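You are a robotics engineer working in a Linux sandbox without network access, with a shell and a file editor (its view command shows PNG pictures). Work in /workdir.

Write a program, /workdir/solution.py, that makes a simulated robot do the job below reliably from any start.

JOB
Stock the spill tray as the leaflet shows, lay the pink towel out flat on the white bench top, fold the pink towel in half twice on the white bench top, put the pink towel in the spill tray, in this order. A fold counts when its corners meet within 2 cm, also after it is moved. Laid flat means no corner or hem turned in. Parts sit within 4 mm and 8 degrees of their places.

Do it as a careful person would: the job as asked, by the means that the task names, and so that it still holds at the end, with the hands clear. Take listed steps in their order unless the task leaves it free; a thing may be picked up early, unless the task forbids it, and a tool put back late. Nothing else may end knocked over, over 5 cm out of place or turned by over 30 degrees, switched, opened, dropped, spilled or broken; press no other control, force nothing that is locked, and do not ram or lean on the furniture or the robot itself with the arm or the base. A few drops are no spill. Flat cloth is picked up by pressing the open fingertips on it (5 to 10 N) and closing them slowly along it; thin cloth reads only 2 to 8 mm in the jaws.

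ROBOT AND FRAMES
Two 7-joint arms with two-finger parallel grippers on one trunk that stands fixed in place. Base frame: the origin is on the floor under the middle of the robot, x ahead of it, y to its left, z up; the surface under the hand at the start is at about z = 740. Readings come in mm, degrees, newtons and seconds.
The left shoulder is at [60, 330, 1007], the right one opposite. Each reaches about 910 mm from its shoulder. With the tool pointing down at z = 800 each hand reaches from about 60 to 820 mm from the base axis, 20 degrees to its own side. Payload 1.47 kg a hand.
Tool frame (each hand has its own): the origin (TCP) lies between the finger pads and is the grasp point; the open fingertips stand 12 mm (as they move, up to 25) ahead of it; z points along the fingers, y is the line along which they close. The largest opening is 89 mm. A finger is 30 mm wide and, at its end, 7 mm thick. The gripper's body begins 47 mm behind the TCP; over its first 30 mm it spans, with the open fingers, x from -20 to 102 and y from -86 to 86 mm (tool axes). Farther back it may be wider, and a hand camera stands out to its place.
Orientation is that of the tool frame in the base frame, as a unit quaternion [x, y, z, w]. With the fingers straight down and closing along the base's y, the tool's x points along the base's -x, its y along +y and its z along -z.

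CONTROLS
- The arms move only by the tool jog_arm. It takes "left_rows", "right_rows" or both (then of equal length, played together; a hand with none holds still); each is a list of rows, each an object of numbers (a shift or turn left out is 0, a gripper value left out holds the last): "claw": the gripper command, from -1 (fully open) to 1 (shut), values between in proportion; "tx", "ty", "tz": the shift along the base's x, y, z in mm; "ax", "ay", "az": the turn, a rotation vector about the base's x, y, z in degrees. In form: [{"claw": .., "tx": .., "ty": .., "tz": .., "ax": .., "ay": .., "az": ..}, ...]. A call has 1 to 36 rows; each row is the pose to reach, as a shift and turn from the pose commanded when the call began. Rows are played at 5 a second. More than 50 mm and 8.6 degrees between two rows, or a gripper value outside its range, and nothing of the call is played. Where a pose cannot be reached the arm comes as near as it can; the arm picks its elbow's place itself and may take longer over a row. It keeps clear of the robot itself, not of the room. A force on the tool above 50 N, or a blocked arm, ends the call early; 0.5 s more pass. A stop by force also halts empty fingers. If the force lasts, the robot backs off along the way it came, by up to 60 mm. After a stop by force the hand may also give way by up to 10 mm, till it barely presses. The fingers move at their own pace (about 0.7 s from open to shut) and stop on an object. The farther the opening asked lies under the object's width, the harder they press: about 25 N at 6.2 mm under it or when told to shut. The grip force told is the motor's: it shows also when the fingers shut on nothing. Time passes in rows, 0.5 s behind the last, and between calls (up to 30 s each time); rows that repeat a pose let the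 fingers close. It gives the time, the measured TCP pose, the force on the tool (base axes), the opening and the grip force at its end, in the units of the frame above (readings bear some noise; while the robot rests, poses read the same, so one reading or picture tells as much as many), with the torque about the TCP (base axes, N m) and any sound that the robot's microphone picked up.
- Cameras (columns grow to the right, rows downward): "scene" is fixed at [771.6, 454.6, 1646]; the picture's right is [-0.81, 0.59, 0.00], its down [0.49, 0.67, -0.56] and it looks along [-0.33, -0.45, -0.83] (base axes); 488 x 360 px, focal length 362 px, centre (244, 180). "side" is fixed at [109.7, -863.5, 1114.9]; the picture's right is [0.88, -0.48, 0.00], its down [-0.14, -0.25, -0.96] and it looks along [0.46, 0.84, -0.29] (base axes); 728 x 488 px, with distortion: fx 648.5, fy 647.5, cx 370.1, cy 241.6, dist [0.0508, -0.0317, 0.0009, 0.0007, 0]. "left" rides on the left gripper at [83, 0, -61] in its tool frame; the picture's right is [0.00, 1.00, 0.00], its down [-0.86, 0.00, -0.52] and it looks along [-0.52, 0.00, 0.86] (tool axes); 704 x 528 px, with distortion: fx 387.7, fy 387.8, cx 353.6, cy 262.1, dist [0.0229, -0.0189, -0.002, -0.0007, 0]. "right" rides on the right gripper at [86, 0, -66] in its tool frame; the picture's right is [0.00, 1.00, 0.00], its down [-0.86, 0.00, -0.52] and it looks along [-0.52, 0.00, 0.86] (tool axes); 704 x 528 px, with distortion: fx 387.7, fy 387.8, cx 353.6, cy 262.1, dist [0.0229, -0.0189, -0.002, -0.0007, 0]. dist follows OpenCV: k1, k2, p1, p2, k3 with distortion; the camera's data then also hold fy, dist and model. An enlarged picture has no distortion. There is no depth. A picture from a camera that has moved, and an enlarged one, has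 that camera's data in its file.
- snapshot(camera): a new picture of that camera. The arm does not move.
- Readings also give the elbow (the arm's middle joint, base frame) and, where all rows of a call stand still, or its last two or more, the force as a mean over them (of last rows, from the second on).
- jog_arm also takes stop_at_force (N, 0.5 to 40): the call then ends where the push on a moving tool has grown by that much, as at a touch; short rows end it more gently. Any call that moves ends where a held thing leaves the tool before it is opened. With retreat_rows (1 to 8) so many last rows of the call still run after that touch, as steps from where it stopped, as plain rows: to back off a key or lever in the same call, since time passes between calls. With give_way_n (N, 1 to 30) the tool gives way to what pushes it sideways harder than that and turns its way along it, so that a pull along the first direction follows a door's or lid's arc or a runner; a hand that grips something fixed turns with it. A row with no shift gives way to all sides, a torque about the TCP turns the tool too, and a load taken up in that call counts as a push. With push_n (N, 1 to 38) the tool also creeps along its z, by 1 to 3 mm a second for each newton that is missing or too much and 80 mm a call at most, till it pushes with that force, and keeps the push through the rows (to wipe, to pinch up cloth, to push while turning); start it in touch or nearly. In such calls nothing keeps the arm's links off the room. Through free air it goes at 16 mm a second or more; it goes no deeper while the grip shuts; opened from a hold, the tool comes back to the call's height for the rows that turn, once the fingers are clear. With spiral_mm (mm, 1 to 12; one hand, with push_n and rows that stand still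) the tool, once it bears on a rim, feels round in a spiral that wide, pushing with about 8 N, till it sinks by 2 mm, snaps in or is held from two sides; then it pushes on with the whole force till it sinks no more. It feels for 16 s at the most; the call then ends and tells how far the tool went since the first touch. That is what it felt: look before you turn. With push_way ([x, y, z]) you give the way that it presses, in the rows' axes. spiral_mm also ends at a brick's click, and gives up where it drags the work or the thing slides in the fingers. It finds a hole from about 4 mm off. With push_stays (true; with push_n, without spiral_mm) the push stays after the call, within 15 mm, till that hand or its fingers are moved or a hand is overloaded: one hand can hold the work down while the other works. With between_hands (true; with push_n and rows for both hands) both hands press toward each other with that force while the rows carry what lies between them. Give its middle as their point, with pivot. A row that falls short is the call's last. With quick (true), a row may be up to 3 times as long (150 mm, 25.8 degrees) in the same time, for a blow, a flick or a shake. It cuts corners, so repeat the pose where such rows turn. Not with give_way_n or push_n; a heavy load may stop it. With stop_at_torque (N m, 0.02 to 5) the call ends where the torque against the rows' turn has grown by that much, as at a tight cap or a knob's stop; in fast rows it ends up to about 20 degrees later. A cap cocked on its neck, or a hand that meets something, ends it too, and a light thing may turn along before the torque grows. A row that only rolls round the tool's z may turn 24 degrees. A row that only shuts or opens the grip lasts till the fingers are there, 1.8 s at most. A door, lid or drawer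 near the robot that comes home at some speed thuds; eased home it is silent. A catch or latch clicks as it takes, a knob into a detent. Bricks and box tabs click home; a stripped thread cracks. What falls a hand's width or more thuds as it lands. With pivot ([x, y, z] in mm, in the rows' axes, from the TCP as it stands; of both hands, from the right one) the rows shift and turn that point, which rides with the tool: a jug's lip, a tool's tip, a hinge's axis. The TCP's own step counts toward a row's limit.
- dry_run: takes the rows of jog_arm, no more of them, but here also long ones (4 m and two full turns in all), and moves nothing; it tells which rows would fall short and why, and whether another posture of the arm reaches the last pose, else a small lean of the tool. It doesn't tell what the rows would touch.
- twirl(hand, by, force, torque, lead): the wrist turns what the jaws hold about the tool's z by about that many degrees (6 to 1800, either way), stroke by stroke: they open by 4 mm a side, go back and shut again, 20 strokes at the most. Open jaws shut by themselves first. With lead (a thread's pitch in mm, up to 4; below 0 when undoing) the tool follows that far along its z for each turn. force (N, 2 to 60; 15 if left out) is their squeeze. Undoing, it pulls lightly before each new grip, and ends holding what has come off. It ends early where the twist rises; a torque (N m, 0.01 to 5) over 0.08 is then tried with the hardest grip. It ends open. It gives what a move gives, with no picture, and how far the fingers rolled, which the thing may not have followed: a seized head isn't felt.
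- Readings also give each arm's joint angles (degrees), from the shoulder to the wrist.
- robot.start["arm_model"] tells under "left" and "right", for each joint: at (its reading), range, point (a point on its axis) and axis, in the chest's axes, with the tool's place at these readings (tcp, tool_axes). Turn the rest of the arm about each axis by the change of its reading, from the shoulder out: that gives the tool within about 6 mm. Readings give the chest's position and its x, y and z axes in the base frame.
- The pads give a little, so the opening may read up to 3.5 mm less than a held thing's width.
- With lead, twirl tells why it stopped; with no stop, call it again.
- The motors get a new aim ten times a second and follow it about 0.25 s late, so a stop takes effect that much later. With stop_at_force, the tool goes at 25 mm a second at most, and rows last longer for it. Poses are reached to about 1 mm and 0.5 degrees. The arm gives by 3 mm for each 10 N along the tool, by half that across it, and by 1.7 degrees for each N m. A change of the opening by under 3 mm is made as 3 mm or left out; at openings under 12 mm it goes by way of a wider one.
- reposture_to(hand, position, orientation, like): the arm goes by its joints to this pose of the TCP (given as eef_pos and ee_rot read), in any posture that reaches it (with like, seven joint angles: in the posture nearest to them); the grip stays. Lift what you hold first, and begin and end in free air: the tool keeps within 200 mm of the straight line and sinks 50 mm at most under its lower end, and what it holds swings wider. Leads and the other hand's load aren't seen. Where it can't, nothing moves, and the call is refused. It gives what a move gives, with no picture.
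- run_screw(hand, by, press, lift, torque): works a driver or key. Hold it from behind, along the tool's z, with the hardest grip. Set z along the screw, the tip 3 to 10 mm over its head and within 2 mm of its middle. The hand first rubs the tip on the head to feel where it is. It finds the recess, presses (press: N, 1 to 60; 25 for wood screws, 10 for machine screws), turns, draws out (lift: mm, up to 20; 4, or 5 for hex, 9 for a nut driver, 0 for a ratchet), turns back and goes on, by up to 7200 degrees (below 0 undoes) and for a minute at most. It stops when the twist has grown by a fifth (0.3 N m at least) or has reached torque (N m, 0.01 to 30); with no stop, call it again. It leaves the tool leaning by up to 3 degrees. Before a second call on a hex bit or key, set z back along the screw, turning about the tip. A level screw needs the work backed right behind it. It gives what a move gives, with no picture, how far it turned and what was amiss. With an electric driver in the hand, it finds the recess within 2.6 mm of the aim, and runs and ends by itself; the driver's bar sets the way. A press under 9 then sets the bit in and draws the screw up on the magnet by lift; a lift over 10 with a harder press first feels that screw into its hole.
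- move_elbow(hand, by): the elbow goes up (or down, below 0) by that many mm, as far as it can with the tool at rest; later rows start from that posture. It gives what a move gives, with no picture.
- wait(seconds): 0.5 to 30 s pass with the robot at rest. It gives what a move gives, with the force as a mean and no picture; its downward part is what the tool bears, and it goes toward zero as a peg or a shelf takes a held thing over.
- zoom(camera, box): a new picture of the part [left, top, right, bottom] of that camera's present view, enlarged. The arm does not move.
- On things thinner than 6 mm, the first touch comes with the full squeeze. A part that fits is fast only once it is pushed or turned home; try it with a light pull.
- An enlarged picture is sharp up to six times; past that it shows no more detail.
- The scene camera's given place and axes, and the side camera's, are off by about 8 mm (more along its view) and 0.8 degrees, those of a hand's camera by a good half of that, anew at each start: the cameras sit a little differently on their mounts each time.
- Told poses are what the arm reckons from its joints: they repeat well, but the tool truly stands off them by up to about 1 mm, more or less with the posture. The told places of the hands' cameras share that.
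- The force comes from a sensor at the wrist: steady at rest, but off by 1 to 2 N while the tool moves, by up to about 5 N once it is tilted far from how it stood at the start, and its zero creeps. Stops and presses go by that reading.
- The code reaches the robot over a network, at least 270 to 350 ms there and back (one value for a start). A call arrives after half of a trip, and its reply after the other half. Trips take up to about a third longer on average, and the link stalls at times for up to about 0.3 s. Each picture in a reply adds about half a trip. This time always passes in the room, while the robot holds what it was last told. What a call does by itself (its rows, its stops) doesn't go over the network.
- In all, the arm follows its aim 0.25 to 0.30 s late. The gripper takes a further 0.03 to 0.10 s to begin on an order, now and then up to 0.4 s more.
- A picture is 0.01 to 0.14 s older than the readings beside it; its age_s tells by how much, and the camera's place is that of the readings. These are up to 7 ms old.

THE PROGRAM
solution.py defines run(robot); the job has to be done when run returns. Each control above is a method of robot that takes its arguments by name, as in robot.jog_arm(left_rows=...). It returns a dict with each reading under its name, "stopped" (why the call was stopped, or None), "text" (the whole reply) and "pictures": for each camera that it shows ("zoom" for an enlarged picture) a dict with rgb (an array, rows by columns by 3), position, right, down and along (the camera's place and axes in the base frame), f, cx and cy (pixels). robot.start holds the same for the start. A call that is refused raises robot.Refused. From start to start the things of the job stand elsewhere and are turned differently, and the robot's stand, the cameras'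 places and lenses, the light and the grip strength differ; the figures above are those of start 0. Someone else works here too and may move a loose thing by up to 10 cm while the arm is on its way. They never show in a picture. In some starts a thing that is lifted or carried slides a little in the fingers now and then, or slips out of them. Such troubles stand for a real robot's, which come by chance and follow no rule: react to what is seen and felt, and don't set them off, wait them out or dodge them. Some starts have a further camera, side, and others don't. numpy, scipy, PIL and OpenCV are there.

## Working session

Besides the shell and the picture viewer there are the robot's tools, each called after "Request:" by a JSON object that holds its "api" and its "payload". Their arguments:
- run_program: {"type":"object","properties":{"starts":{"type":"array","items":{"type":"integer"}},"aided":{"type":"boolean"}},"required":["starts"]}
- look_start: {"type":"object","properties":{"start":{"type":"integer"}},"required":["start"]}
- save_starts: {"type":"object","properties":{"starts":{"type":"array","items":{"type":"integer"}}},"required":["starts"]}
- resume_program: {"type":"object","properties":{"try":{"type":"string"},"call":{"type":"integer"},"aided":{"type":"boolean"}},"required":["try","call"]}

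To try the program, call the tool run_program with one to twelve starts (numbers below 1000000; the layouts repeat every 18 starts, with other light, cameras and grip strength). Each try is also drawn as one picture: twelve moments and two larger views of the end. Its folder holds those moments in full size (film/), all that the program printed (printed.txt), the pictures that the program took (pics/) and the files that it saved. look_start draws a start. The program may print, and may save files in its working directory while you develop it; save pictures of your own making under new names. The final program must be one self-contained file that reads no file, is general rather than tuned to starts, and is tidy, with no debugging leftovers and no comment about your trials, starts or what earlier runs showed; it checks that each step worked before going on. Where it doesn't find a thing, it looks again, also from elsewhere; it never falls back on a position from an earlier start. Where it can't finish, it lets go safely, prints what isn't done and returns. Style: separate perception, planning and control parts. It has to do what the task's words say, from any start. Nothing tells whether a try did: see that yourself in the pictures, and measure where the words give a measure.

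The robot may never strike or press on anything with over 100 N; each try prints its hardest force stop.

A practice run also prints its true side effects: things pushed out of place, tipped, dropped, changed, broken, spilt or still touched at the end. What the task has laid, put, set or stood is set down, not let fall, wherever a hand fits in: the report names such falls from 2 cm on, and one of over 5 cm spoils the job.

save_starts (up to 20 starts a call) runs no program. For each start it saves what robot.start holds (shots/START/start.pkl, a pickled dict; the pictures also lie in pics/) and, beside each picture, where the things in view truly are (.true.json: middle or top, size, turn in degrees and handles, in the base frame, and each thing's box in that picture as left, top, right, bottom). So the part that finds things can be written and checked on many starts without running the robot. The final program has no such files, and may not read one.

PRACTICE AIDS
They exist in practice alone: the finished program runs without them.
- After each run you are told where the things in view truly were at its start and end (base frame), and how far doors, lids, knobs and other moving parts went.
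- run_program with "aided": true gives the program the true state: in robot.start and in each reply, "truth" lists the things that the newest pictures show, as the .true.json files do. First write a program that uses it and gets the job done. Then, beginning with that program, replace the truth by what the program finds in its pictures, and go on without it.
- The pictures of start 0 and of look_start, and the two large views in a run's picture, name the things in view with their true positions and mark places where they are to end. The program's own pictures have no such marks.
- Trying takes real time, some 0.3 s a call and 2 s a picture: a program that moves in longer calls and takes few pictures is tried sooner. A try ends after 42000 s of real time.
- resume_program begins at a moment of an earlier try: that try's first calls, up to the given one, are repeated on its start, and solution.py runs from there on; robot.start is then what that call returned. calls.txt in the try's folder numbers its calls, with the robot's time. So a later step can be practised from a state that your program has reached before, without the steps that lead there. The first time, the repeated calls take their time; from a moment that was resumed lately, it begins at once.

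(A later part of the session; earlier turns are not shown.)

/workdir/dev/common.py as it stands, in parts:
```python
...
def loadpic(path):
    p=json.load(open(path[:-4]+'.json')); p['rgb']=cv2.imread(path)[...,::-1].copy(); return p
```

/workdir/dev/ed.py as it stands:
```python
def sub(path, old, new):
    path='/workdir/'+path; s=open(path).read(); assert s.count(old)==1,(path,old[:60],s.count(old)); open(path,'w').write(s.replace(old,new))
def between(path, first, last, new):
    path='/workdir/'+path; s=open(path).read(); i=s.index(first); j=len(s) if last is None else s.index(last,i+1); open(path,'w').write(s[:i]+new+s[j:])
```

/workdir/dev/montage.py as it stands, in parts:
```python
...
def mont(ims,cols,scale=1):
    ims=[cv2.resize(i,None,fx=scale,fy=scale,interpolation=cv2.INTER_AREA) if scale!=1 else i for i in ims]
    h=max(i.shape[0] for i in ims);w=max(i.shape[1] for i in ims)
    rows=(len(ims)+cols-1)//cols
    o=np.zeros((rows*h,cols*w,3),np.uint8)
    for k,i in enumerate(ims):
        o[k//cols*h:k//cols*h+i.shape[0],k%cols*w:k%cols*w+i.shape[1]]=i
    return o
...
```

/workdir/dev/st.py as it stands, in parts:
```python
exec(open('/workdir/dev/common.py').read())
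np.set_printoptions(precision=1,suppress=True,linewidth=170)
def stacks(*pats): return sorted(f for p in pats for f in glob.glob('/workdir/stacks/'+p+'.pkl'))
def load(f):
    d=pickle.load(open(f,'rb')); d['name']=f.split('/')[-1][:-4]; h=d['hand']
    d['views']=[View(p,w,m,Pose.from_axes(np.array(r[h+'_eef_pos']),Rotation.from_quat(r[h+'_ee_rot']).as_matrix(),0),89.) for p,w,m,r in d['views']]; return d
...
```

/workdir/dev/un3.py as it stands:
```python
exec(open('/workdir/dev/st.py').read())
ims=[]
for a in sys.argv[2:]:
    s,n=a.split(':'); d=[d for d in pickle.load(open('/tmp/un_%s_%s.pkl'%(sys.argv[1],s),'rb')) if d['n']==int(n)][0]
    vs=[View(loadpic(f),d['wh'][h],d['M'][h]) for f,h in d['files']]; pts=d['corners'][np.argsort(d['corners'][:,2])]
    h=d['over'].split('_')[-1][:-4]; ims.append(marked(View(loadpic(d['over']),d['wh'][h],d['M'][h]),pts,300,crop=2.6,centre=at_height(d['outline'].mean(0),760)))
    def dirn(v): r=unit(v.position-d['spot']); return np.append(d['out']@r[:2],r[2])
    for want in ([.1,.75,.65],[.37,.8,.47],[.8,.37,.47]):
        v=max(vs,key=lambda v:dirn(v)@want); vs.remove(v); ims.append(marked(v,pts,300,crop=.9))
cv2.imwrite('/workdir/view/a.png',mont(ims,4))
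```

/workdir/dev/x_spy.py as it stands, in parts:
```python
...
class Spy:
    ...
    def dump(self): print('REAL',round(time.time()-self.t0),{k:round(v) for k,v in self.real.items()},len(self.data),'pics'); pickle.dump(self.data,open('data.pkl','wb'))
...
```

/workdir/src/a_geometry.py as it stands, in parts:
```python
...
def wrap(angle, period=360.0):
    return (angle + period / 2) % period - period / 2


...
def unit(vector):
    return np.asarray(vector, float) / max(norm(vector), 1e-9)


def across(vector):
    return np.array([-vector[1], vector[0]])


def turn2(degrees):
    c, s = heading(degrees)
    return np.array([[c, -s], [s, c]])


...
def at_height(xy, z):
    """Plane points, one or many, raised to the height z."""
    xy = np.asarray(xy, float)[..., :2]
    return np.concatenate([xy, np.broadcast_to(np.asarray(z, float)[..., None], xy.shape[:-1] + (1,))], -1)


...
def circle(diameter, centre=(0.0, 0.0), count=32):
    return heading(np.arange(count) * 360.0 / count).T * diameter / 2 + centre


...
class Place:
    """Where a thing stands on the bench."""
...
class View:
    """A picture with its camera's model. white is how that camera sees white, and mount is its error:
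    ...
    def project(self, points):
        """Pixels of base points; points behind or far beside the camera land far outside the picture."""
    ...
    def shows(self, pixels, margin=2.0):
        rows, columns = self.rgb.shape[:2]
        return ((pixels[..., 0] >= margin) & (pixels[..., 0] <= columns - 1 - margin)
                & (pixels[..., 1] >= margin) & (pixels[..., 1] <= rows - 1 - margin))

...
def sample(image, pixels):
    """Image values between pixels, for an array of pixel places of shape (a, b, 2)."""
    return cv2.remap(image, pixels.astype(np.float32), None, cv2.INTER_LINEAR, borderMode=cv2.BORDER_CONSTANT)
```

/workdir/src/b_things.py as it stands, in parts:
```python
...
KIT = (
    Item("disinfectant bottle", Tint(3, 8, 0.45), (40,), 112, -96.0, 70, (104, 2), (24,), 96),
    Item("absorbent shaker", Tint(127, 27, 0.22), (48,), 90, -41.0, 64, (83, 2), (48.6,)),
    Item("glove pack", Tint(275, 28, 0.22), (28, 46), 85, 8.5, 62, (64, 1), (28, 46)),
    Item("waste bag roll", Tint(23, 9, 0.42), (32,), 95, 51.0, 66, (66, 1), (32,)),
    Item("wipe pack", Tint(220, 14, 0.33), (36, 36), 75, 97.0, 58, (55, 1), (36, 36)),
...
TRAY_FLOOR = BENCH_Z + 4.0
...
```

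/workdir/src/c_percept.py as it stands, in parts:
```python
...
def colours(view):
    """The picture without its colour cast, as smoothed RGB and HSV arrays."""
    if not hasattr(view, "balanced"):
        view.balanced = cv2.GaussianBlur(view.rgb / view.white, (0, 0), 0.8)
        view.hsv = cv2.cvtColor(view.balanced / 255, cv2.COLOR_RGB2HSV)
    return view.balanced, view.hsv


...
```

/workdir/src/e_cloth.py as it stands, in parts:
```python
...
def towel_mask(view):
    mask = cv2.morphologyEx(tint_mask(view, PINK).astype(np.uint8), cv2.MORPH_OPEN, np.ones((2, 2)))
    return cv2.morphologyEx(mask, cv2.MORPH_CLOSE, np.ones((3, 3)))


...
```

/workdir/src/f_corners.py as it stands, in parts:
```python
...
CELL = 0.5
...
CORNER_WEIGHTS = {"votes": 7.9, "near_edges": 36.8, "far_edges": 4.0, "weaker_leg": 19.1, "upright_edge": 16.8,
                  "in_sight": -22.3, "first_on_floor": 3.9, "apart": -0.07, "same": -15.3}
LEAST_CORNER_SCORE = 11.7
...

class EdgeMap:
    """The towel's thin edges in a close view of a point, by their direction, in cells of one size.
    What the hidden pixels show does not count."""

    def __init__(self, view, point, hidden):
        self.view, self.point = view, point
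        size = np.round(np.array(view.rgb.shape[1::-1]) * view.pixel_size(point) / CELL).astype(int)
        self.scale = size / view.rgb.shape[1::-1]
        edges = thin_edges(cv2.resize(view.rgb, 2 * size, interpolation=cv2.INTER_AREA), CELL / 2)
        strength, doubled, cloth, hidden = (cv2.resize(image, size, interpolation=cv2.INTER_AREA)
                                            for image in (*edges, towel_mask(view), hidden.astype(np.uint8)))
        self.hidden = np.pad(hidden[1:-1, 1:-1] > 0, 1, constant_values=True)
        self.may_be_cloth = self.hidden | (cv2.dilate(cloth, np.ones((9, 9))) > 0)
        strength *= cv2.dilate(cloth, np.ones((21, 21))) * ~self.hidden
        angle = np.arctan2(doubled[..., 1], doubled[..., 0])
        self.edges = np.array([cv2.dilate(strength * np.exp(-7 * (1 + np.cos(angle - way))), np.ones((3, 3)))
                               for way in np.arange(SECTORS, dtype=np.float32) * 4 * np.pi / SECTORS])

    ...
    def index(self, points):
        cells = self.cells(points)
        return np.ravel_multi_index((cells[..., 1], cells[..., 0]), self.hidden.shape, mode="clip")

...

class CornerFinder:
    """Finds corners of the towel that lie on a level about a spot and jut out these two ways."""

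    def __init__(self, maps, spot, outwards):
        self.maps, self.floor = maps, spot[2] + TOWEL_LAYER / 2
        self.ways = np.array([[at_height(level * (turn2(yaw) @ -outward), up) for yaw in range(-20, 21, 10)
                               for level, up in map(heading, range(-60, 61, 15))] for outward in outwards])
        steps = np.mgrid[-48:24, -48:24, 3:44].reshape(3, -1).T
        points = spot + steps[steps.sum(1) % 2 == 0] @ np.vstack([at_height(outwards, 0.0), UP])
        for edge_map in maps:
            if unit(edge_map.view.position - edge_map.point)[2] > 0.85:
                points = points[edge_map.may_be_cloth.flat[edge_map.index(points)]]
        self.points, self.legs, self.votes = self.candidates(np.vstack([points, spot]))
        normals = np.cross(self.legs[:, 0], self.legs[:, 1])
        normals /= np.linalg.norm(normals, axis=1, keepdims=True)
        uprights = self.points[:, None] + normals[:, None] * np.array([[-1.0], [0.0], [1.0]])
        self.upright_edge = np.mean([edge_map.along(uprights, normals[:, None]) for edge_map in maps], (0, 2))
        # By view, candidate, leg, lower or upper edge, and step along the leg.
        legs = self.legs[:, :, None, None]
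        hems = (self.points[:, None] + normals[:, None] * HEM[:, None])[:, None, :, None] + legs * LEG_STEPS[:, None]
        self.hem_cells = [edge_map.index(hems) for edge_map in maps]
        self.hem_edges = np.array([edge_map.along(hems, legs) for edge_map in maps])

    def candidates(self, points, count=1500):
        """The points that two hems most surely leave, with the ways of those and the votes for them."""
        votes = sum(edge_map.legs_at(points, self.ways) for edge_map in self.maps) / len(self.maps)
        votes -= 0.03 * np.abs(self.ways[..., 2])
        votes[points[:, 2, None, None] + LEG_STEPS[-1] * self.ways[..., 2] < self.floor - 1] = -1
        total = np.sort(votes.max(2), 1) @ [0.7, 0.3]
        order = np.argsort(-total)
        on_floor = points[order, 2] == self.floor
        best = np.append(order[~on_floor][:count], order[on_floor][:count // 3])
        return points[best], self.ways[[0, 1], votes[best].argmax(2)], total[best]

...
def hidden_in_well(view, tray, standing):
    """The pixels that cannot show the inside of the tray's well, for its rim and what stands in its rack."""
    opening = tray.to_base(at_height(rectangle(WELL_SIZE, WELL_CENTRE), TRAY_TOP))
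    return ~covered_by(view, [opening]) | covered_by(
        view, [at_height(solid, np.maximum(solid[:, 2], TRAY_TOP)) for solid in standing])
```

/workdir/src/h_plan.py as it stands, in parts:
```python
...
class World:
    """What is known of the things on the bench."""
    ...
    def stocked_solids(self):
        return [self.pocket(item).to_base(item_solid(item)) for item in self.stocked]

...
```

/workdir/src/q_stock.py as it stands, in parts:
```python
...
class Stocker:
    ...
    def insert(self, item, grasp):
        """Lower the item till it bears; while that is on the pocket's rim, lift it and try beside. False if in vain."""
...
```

```bash
cd /workdir && export OMP_NUM_THREADS=1 OPENBLAS_NUM_THREADS=1; python3 - <<'E'
import pickle,numpy as np,glob
from scipy.spatial.distance import pdist,cdist
from scipy.optimize import linear_sum_assignment as lsa
D=sum((pickle.load(open('/tmp/hid%d.pkl'%k,'rb')) for k in(0,1)),[])
good,bad=[],[]; by={}
for n,c,s,t in D:
    C=cdist(c,t); i,j=lsa(np.minimum(C,6)); by.setdefault(n.rsplit('_',2)[0],[]).append(s)
    for a,b in zip(i,j): (good if C[a,b]<4 else bad).append(s[a])
print('good',np.percentile(good,[1,5,10,25,50,75]).round(1),len(good),'bad',np.sort(bad).round(1))
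print({k:np.median(np.sort(v,1),0).round().astype(int).tolist() for k,v in sorted(by.items())})
for f in sorted(glob.glob('/tmp/un_133_*.pkl')):
    L=pickle.load(open(f,'rb'))
    if L: print(f[-7:-4],np.median([np.sort(d['scores']) for d in L],0).round().astype(int),' '.join('%s%.0f'%('T' if d['tray'] else '',d['scores'].min()) for d in L))
E
python3 dev/un3.py 133 119:595 119:841 119:1068 111:555 111:773
```

```text
good [12.1 14.9 18.7 25.4 35.2 42.2] 542 bad [ 7.   7.1  7.3  7.3  7.4  7.8  7.9  8.1  8.2  8.3  8.3  8.3  8.4  8.4
  8.5  8.5  8.6  8.7  8.9  9.1  9.3  9.3  9.3  9.4  9.4  9.6  9.6  9.7
  9.7  9.8  9.8  9.8  9.9  9.9 10.  10.  10.1 10.1 10.2 10.3 10.3 10.4
 10.4 10.4 10.4 10.4 10.5 10.5 10.5 10.6 10.6 10.6 10.7 10.8 10.8 10.9
 11.  11.1 11.5 11.6 11.7 11.7 11.7 11.7 11.8 11.9 11.9 11.9 11.9 12.
 12.1 12.3 12.3 12.4 12.4 12.5 12.6 12.7 12.7 12.8 12.8 13.2 13.2 13.3
 13.4 13.7 13.7 13.9 13.9 14.1 14.1 14.5 14.8 14.9 15.1 16.6 16.6 16.8
 17.6 19.8 23.3 40.5]
{'129_72': [18, 25, 35, 44], '129_73': [14, 24, 36, 44], '129_75': [20, 32, 40, 47], '129_76': [13, 14, 40, 42], '129_79': [12, 15, 34, 46], '129_80': [16, 24, 36, 45], '129_81': [13, 28, 35, 46], '129_83': [13, 29, 39, 46], '132_101': [16, 29, 37, 41], '132_74': [20, 29, 38, 44], '132_84': [19, 30, 38, 44], '132_85': [16, 25, 39, 45], '132_87': [20, 27, 38, 44], '132_88': [13, 26, 32, 42], '132_89': [15, 27, 36, 41], '132_94': [13, 30, 36, 43], '132_95': [13, 34, 39, 44], '132_96': [13, 25, 36, 43], '132_97': [18, 35, 43, 45]}
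108 [14 30 42 44] 12 T9 12 T12 15 T18 20 T28
109 [10 20 35 44] 12 T13 8 T9 7 T10 11 10 9 T17 11 T8
110 [12 25 38 44] 10 12 T22
111 [11 16 35 43] 15 T14 8 T8 7 T9 21 T26
112 [13 22 37 44] 11 T17 14 12 T14 8 T10 9 11 12 7 14 T20 13 12 19 15 T16 16 T14
113 [13 21 38 44] 13 T10 13 T19
114 [12 24 35 42] 15 7 T9 14 T12
115 [11 20 34 48] 9 T12
117 [13 25 40 46] 11 T26 9 T12 9 T11 14 T10 14 18 T17 15 T13
118 [11 18 35 45] 9 T10 13 T24 12 T10 12 15 11 T11 10 T24 11 T9 11 T10 9 T19 10 T10
119 [11 21 37 42] 15 11 T11 15 T9 10 T10 17 T11 12 10 T7 13 T16
```

View /workdir/view/a.png

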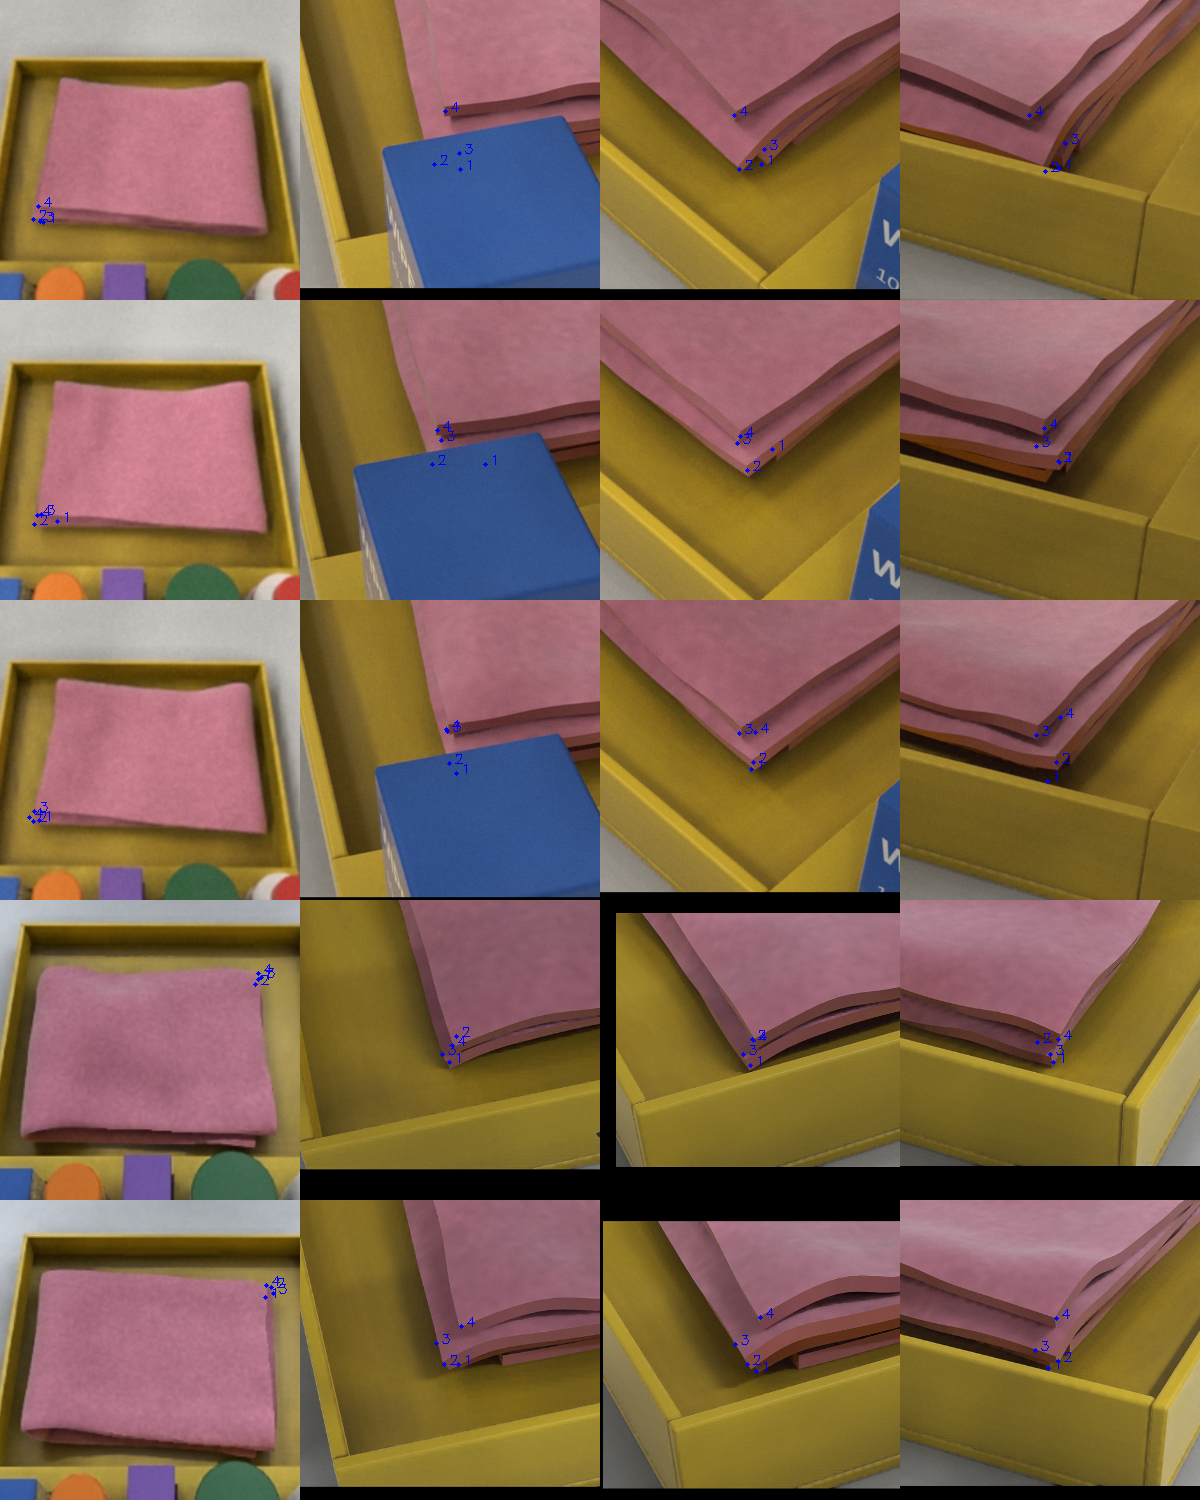

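```bash
cd /workdir && export OMP_NUM_THREADS=1 OPENBLAS_NUM_THREADS=1; grep -n "def towel_mask" -A8 src/e_cloth.py; grep -n "^def colours" -A8 src/c_percept.py; grep -n "^def sample" -A8 src/*.py | cut -d- -f3-; cat > dev/fl.py <<'E'
"""floor-level maps of all tray stacks -> /tmp/floor.pkl"""
exec(open('/workdir/dev/st.py').read())
H={n:(c,s,t) for k in(0,1) for n,c,s,t in pickle.load(open('/tmp/hid%d.pkl'%k,'rb'))}
def trays():
    for f in stacks('129_*tray*','132*tray'):
        d=load(f); t=d['things'].get('spill tray')
        if d['name'] not in H: continue
        w=World(Place(np.array(t['centre'][:2]),t['yaw']),None,378); w.stocked=list(KIT) if d['name'][:3]=='132' else []
        yield d['name'],d['views'],w,at_height(d['xy'],TRAY_FLOOR),np.array([d['way'],across(d['way'])]),H[d['name']]
    for f in sorted(glob.glob('/tmp/un_133_*.pkl')):
        for d in pickle.load(open(f,'rb')):
            if not d['tray']: continue
            w=World(Place(*d['place']),None,378); w.stocked=list(KIT); c=d['corners']-d['spot']
            yield f[-7:-4]+':%d'%d['n'],[View(loadpic(g),d['wh'][h],d['M'][h]) for g,h in d['files']],w,d['spot'],d['out'],(np.c_[c[:,:2]@d['out'].T,c[:,2]],d['scores'],None)
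if __name__=='__main__':
  out=[]
  for name,vs,w,spot,o,h in trays():
    G=np.stack(np.meshgrid(np.arange(-60,20,.5),np.arange(-50,20,.5),indexing='ij'),-1); P=spot+at_height(G@o,0.6); L=[]
    for v in vs:
        px=v.project(P); hid=(sample(hidden_in_well(v,w.tray,w.stocked_solids()).astype(np.float32),px)>0.01)|~v.shows(px,3)
        r=unit(v.position-spot); L.append((sample(colours(v)[0],px).clip(0,255).astype(np.uint8),sample(towel_mask(v).astype(np.float32),px)>.5,hid,np.append(o@r[:2],r[2])))
    out.append((name,L,h))
  pickle.dump(out,open('/tmp/floor.pkl','wb'))
E
time python3 dev/fl.py; cat > dev/fl2.py <<'E'
exec(open('/workdir/dev/common.py').read())
ims=[]
for name,L,(c,s,t) in pickle.load(open('/tmp/floor.pkl','rb')):
    if not any(k in name for k in sys.argv[1:]): continue
    n=sum(~m&~h for _,m,h,_ in L); im=np.array([0,110,160,190,210,225,235,245,250,255],np.uint8)[n]; im=cv2.cvtColor(cv2.resize(im,None,fx=1.25,fy=1.25),cv2.COLOR_GRAY2BGR)
    P=lambda p:(int((p[1]+50)*2.5),int((p[0]+60)*2.5))
    for p,k in zip(c,s):
        if k>11.7: cv2.circle(im,P(p),4 if p[2]<5.5 else 2,(0,200,0),1)
    if t is not None: cv2.circle(im,P(t[0]),2,(0,0,255),-1); cv2.circle(im,P(t[1]),1,(255,0,0),-1)
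    cv2.putText(im,name[:11],(2,12),0,.4,(0,255,255),1); ims.append(im)
cv2.imwrite('/workdir/view/a.png',mont(ims,8))
E
python3 dev/fl2.py 132_ :
```

```text
118:def towel_mask(view):
119-    mask = cv2.morphologyEx(tint_mask(view, PINK).astype(np.uint8), cv2.MORPH_OPEN, np.ones((2, 2)))
120-    return cv2.morphologyEx(mask, cv2.MORPH_CLOSE, np.ones((3, 3)))
121-
122-
123-def creasing(view, xy, radius=22.0):
124-    """How steeply the towel's shade changes about this spot."""
125-    if not hasattr(view, "creases"):
126-        shade = np.log(cv2.GaussianBlur(view.rgb.sum(2, dtype=np.float32), (0, 0), 1.0) + 10)
15:def colours(view):
16-    """The picture without its colour cast, as smoothed RGB and HSV arrays."""
17-    if not hasattr(view, "balanced"):
18-        view.balanced = cv2.GaussianBlur(view.rgb / view.white, (0, 0), 0.8)
19-        view.hsv = cv2.cvtColor(view.balanced / 255, cv2.COLOR_RGB2HSV)
20-    return view.balanced, view.hsv
21-
22-
23-def tint_mask(view, tint):
src/a_geometry.py:232:def sample(image, pixels):
    """Image values between pixels, for an array of pixel places of shape (a, b, 2)."""
    return cv2.remap(image, pixels.astype(np.float32), None, cv2.INTER_LINEAR, borderMode=cv2.BORDER_CONSTANT)
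real	0m13.565s
user	0m12.731s
sys	0m0.938s
```

View /workdir/view/a.png

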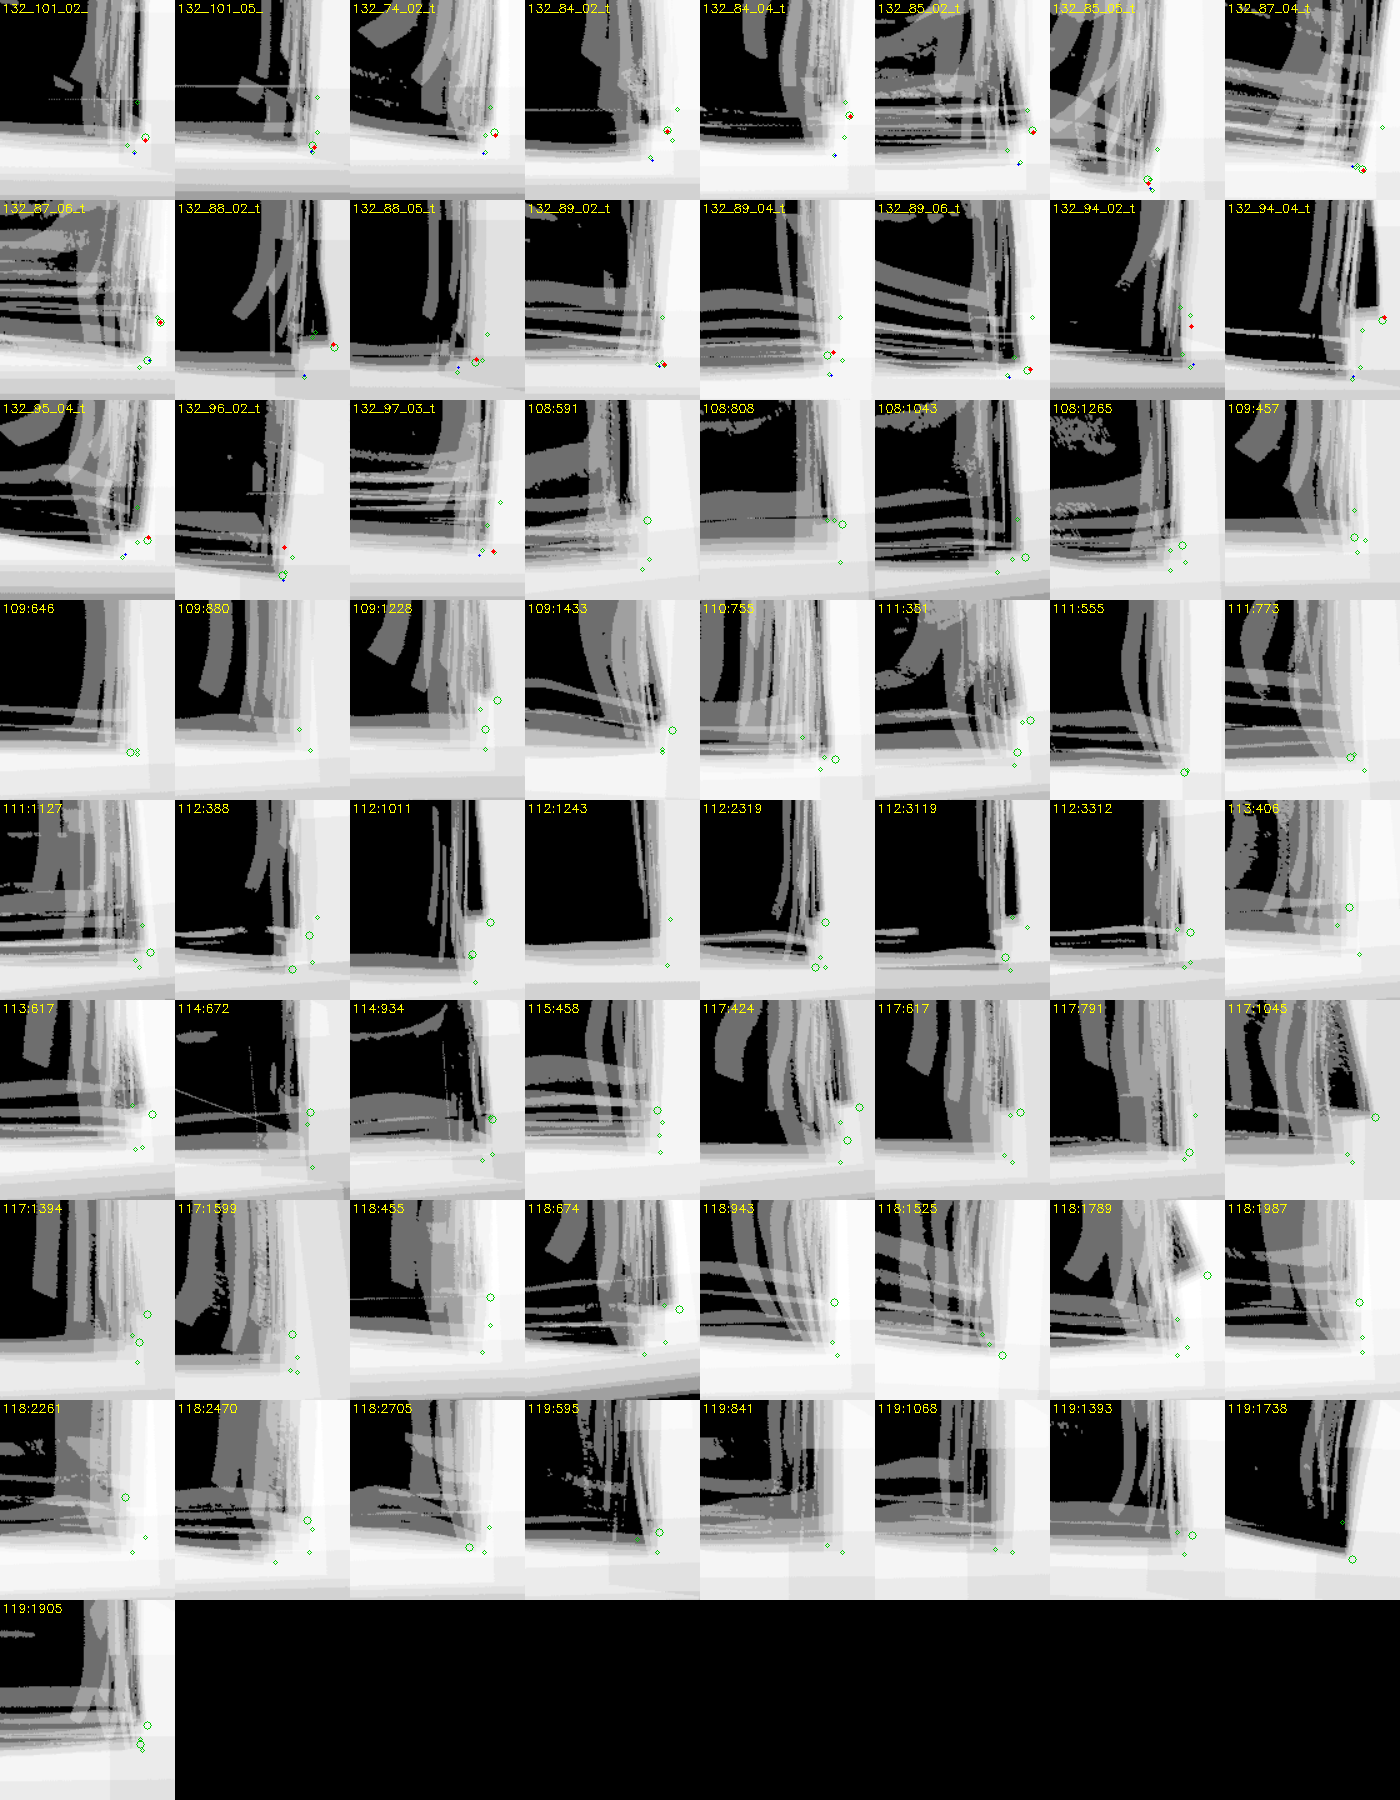

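```bash
cd /workdir && export OMP_NUM_THREADS=1 OPENBLAS_NUM_THREADS=1; grep -n "^PINK\|^YELLOW" src/*.py; grep -n "^def tint_mask" -A6 src/c_percept.py; grep -n "^class Tint" -A14 src/b_things.py; cat > dev/fl2.py <<'E'
exec(open('/workdir/dev/common.py').read())
ims=[]; fh=[]; ch=[]
for name,L,(c,s,t) in pickle.load(open('/tmp/floor.pkl','rb')):
    hue=[wrap(cv2.cvtColor(r.astype(np.float32)/255,cv2.COLOR_RGB2HSV)[...,0]) for r,_,_,_ in L]
    if t is not None:
        i,j=int((t[0,0]+60)*2),int((t[0,1]+50)*2); k=int((t[:,1].max()+50)*2)
        for H,(_,_,h,r) in zip(hue,L):
            if r[1]>.3 and i>20 and j>10 and k<130 and not h[i-8,k+8] and not h[i-8,j-4]: fh.append(H[i-8,k+8]); ch.append(H[i-8,j-4])
    if not any(k in name for k in sys.argv[1:]): continue
    n=sum((H>33)&~h for H,(_,m,h,_) in zip(hue,L)); im=np.array([0,110,160,190,210,225,235,245,250,255],np.uint8)[n]; im=cv2.cvtColor(cv2.resize(im,None,fx=1.25,fy=1.25),cv2.COLOR_GRAY2BGR)
    P=lambda p:(int((p[1]+50)*2.5),int((p[0]+60)*2.5))
    for p,k in zip(c,s):
        if k>11.7: cv2.circle(im,P(p),4 if p[2]<5.5 else 2,(0,200,0),1)
    if t is not None: cv2.circle(im,P(t[0]),2,(0,0,255),-1); cv2.circle(im,P(t[1]),1,(255,0,0),-1)
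    im=im[35:,70:].copy(); cv2.putText(im,name[:10],(2,12),0,.4,(0,200,255),1); ims.append(im)
print('floor',np.percentile(fh,[0,1,5,50,95]).round(),'hem',np.percentile(ch,[5,50,90,95,99,100]).round())
cv2.imwrite('/workdir/view/a.png',mont(ims,13))
E
python3 dev/fl2.py 132_ :
```

```text
src/b_things.py:18:YELLOW = Tint(46, 9, 0.42)
src/b_things.py:19:PINK = Tint(345, 13, 0.19)
23:def tint_mask(view, tint):
24-    hue, saturation, value = cv2.split(colours(view)[1])
25-    return (np.abs(wrap(hue - tint.hue)) < tint.spread) & (saturation > tint.least_saturation) & (value > 0.14)
26-
27-
28-def tint_strength(view, tint):
29-    """How much of this hue each pixel holds; 0 for all greys."""
8:class Tint:
9-    hue: float
10-    spread: float
11-    least_saturation: float
12-
13-    @property
14-    def faded(self):
15-        return replace(self, least_saturation=0.6 * self.least_saturation)
16-
17-
18-YELLOW = Tint(46, 9, 0.42)
19-PINK = Tint(345, 13, 0.19)
20-
21-
22-@dataclass(frozen=True)
floor [-140.  -30.   42.   44.   45.] hem [-11.   7.  16.  19.  26.  36.]
```

View /workdir/view/a.png

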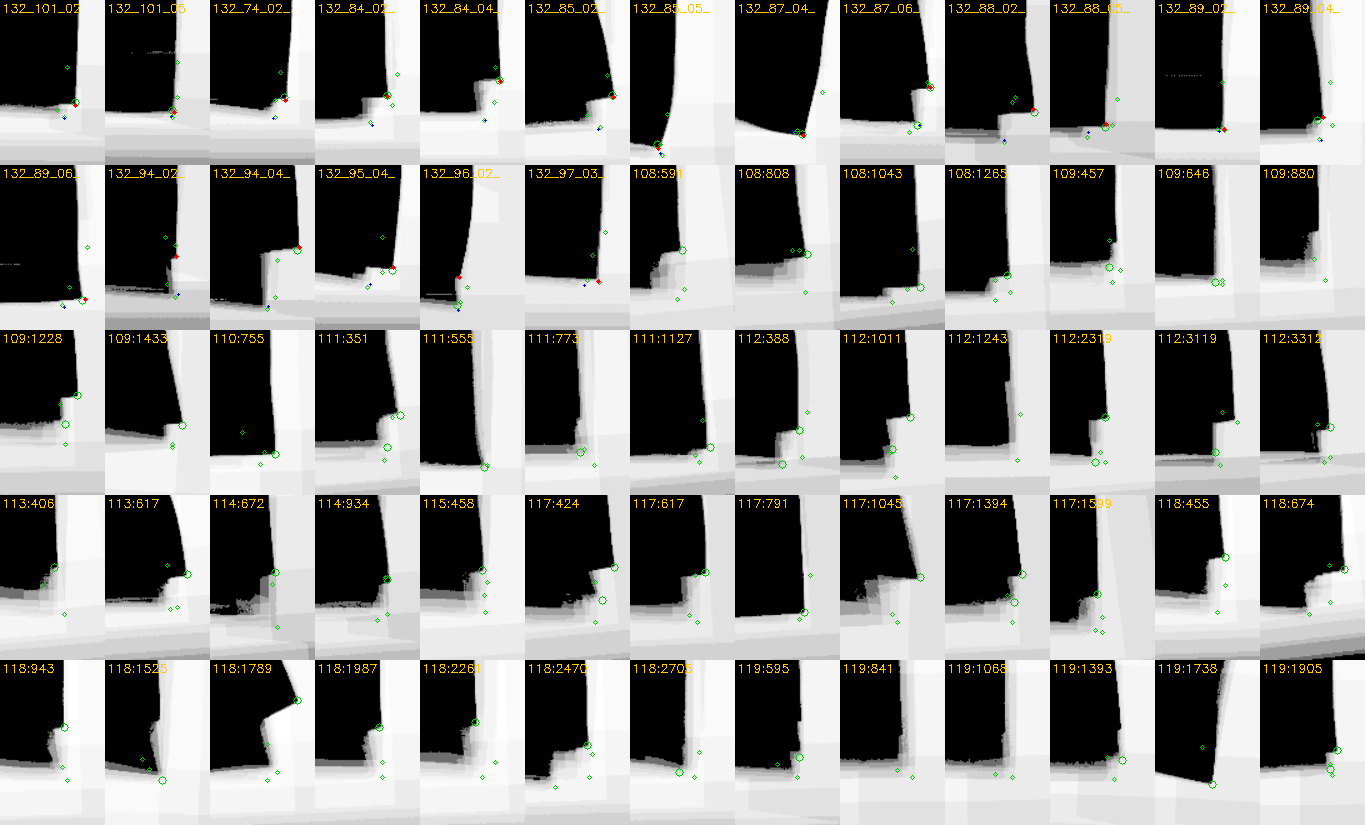

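```bash
cd /workdir && cat dev/cv5.py; free -g | head -2
```

```text
exec(open('/workdir/dev/st.py').read())
import time,os
P=dict(only=None)
def finder(d):
    way=d['way']; side=across(way)*np.sign(d['out']@across(way)); tray=d['kind'].startswith('tray'); z0=740+4*tray; mid=at_height(d['xy']-8*(way+side),z0+12)
    if tray: t=d['things']['spill tray']; w=World(Place(np.array(t['centre'][:2]),t['yaw']),stocked=list(KIT))
    vs=[v for v in d['views'] if P['only'] is None or P['only'](wrap(bearing(v.position-mid)-bearing(way+side)),np.degrees(np.arcsin(unit(v.position-mid)[2])))]
    return CornerFinder([EdgeMap(v,mid,hidden_in_well(v,w.tray,w.stocked_solids()) if tray else covered_by(v,[])) for v in vs],at_height(d['xy'],z0),np.array([way,side]))
def truth(d): return d['true'][np.linalg.norm(d['true'][:,:2]-d['xy'],axis=1)<(100 if d['kind']=='strip' else 999)]
def spread(c): c=np.array(c)[:,:2]; return np.linalg.norm(c[:,None]-c,axis=2).max()
def score(F): return sum(CORNER_WEIGHTS[k]*F[k] for k in F)
def one(a):
    f,teach=a; d=load(f); t=time.time(); T=truth(d); s=finder(d)
    E=np.linalg.norm((s.points[:,None]-T)*[1,1,.8],axis=2); rounds=[]; found=[]; left=list(range(len(T)))
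    while teach and left:
        F=s.evidence(found); good=E[:,left].min(1)<2.8
        if not good.any(): break
        rounds.append(({k:np.float32(v) for k,v in F.items()},good)); i=int(np.argmax(np.where(good,score(F),-99))); left.pop(E[i,left].argmin()); found.append(i)
        if not left: rounds.append(({k:np.float32(v) for k,v in s.evidence(found).items()},good&False))
    C,S=s.find(len(T)+1); txt=''
    for c,v in zip(C,S):
        e=np.linalg.norm(d['true']-c,axis=1); h=np.linalg.norm((d['true']-c)[:,:2],axis=1)
        txt+=' %s%.0f'%('ABCD'[e.argmin()] if e.min()<4 else 'abcd'[h.argmin()] if h.min()<4 else '_',v)
    C=C[:-1]; rec=max(np.mean(np.clip(1.6-np.linalg.norm((C[list(q)]-T)*[1,1,.5],axis=1)/4,0,1)) for q in itertools.permutations(range(len(T))))
    return d['name'][4:]+' v%d'%len(s.maps)+txt+' M %.0f/%.0f'%(spread(C),spread(T))+' nocand '*int((E.min(0)>2.8).any())+''.join('ABCD'[k] for k in np.flatnonzero(E.min(0)>2.8)),rec,spread(C),spread(T),time.time()-t,rounds,S
def runall(fs,teach=False):
    from multiprocessing import Pool; cv2.setNumThreads(1)
    with Pool(2) as p: return p.map(one,[(f,teach) for f in fs],1)
def summary(R):
    a=np.array([r[1:5] for r in R]); e=np.minimum(a[:,1],30)-np.minimum(a[:,2],30); return 'recall %.3f |err| %.2f under>3 %d over>3 %d of %d, %.1fs'%(a[:,0].mean(),np.abs(e).mean(),(e<-3).sum(),(e>3).sum(),len(e),a[:,3].mean())
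def train(rounds,reg=0.003):
    """softmax over the candidates and a 'none' option, whose score is the last weight"""
    from scipy.optimize import minimize; from scipy.special import logsumexp,softmax
    keys=list(rounds[0][0]); n=len(keys); X=[(np.block([[np.array([F[k] for k in keys]).T,np.zeros((len(g),1))],[np.zeros((1,n)),np.ones((1,1))]]),np.r_[g,not g.any()]) for F,g in rounds]
    def f(w):
        L=reg*w[:n]@w[:n]; G=2*reg*np.r_[w[:n],0]
        for x,g in X: v=x@w; L+=logsumexp(v)-logsumexp(v[g]); G=G+softmax(v)@x-softmax(v[g])@x[g]
        return L,G
    r=minimize(f,np.r_[[CORNER_WEIGHTS[k] for k in keys],15],jac=True,method='L-BFGS-B',options=dict(maxiter=80)); return dict(zip(keys+['none'],map(float,r.x.round(2)))),r.fun/len(X),np.mean([g[np.argmax(x@r.x)] for x,g in X])
if sys.argv[0].endswith('cv5.py'):
    fs=stacks(*[a for a in sys.argv[2:] if '=' not in a])
    for var in [a for a in sys.argv[2:] if '=' in a] or ['']:
        P.update(eval('dict(%s)'%var)); R=runall(fs,sys.argv[1]=='train'); print(var,summary(R),flush=True)
        if sys.argv[1]=='train':
            rounds=[x for r in R for x in r[5]]; print(len(rounds),train(rounds)); print('\n'.join(r[0] for r in R if 'tray' in r[0] and r[6][:-1].min()<12)); pickle.dump(rounds,open('/workdir/stacks/rounds5','wb'))
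        else:
            print('\n'.join(r[0] for r in R if r[1]<0.85)); print('least true',np.sort([r[6][:-1].min() for r in R if r[1]>=0.85])[:14],'extra',np.sort([r[6][-1] for r in R])[-10:])
               total        used        free      shared  buff/cache   available
Mem:               3           0           2           0           1           3
```

```bash
cd /workdir && export OMP_NUM_THREADS=1 OPENBLAS_NUM_THREADS=1; cp -r src /tmp/src133; cat > /tmp/e2.py <<'E'
import sys; sys.path.insert(0,'dev')
from ed import sub
F='src/f_corners.py'
sub(F,'''class EdgeMap:''','''def hem_mask(view):
    """The towel with its hems, which the light in the tray turns orange."""
    hue, saturation, _ = cv2.split(colours(view)[1])
    mask = (np.abs(wrap(hue + 5)) < 38) & (saturation > 0.16)
    return cv2.morphologyEx(mask.astype(np.uint8), cv2.MORPH_CLOSE, np.ones((5, 5)))


class EdgeMap:''')
sub(F,"(*edges, towel_mask(view), hidden","(*edges, hem_mask(view), hidden")
sub(F,'''        strength *= cv2.dilate(cloth, np.ones((21, 21))) * ~self.hidden
''','''        self.bare = ~self.hidden & (cloth == 0)
        strength *= self.may_be_cloth & ~self.hidden
''')
sub(F,'''        for edge_map in maps:
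            if unit(edge_map.view.position - edge_map.point)[2] > 0.85:
                points = points[edge_map.may_be_cloth.flat[edge_map.index(points)]]
        self.points, self.legs, self.votes = self.candidates(np.vstack([points, spot]))
''','''        for edge_map in maps:
            points = points[edge_map.may_be_cloth.flat[edge_map.index(points)]]
        self.footprint = Footprint(maps, spot, outwards)
        self.points, self.legs, self.votes = self.candidates(np.vstack([points, spot]))
''')
sub(F,'''class CornerFinder:''','''class Footprint:
    """What the towel covers of the level on which it lies: all that no view shows bare."""

    def __init__(self, maps, spot, outwards, reach=60.0):
        self.origin, self.outwards = spot[:2] - reach * outwards.sum(0), outwards
        span = np.arange(0.0, 1.6 * reach, CELL)
        points = at_height(self.origin + np.stack(np.meshgrid(span, span), -1) @ outwards, spot[2] + 0.6)
        self.bare = np.minimum(sum(edge_map.bare.flat[edge_map.index(points)] for edge_map in maps) / 2, 1)
        turns = [axes @ turn2(yaw) for axes in (np.eye(2), np.eye(2)[::-1]) for yaw in range(-24, 25, 8)]
        self.ends = cv2.dilate(np.max([self.hem_ends(axes) for axes in turns], 0), np.ones((5, 5)))

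    def bare_share(self, axes, aheads, asides):
        """For each cell, how bare the level is at these offsets from it."""
        offsets = np.round(np.array(list(itertools.product(aheads, asides))) @ axes / CELL).astype(int)
        return np.mean([np.roll(self.bare, -offset, (1, 0)) for offset in offsets], 0)

    def hem_ends(self, axes):
        """For each cell, how surely a hem that runs along the first axis and faces along the second ends there."""
        behind, near, inside = -np.arange(2.0, 15.0, 2.0), np.array([1.0, 2.5, 4.0]), [0.0, -0.7, -1.4]
        hem = self.bare_share(axes, behind, [1.0]) - self.bare_share(axes, behind, [-0.7])
        end = self.bare_share(axes, near, inside) - self.bare_share(axes, -near, inside)
        return np.maximum(hem, 0) * np.maximum(end, 0)

    def corner_at(self, points):
        cells = np.round((points[:, :2] - self.origin) @ self.outwards.T / CELL).astype(int)
        return self.ends[cells[:, 1], cells[:, 0]]


class CornerFinder:''')
sub(F,'''        order = np.argsort(-total)
''','''        order = np.argsort(-total - 0.5 * self.on_footprint(points))
''')
sub(F,'''    def candidates(self''','''    def on_footprint(self, points):
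        """How surely each point is a corner of the footprint."""
        return (points[:, 2] == self.floor) * self.footprint.corner_at(points)

    def candidates(self''')
sub(F,'''                "apart":''','''                "footprint": self.on_footprint(self.points),
                "apart":''')
sub(F,'''"first_on_floor": 3.9,''','''"first_on_floor": 2.0, "footprint": 8.0,''')
E
python3 /tmp/e2.py; time python3 dev/cv5.py train '129_*bench' '129_*tray*' '132_*'
```

```text
 recall 0.968 |err| 0.72 under>3 1 over>3 2 of 123, 1.8s
611 ({'votes': 8.24, 'near_edges': 40.45, 'far_edges': 2.65, 'weaker_leg': 18.74, 'upright_edge': 17.98, 'in_sight': -22.37, 'first_on_floor': 2.33, 'footprint': 4.88, 'apart': -0.04, 'same': -17.0, 'none': 15.26}, np.float64(0.22264884829063183), np.float64(0.9443535188216039))
73_10_tray2 v8 D40 A30 B17 b9 _8 M 13/11
73_15_tray2 v8 D36 a24 B11 A10 d9 M 30/31
79_05_tray2 v7 B50 D45 _13 b11 d11 M 37/187 nocand A
79_10_tray2 v8 D44 B37 C17 _10 _9 M 26/25
real	2m0.905s
user	3m42.236s
sys	0m5.930s
```

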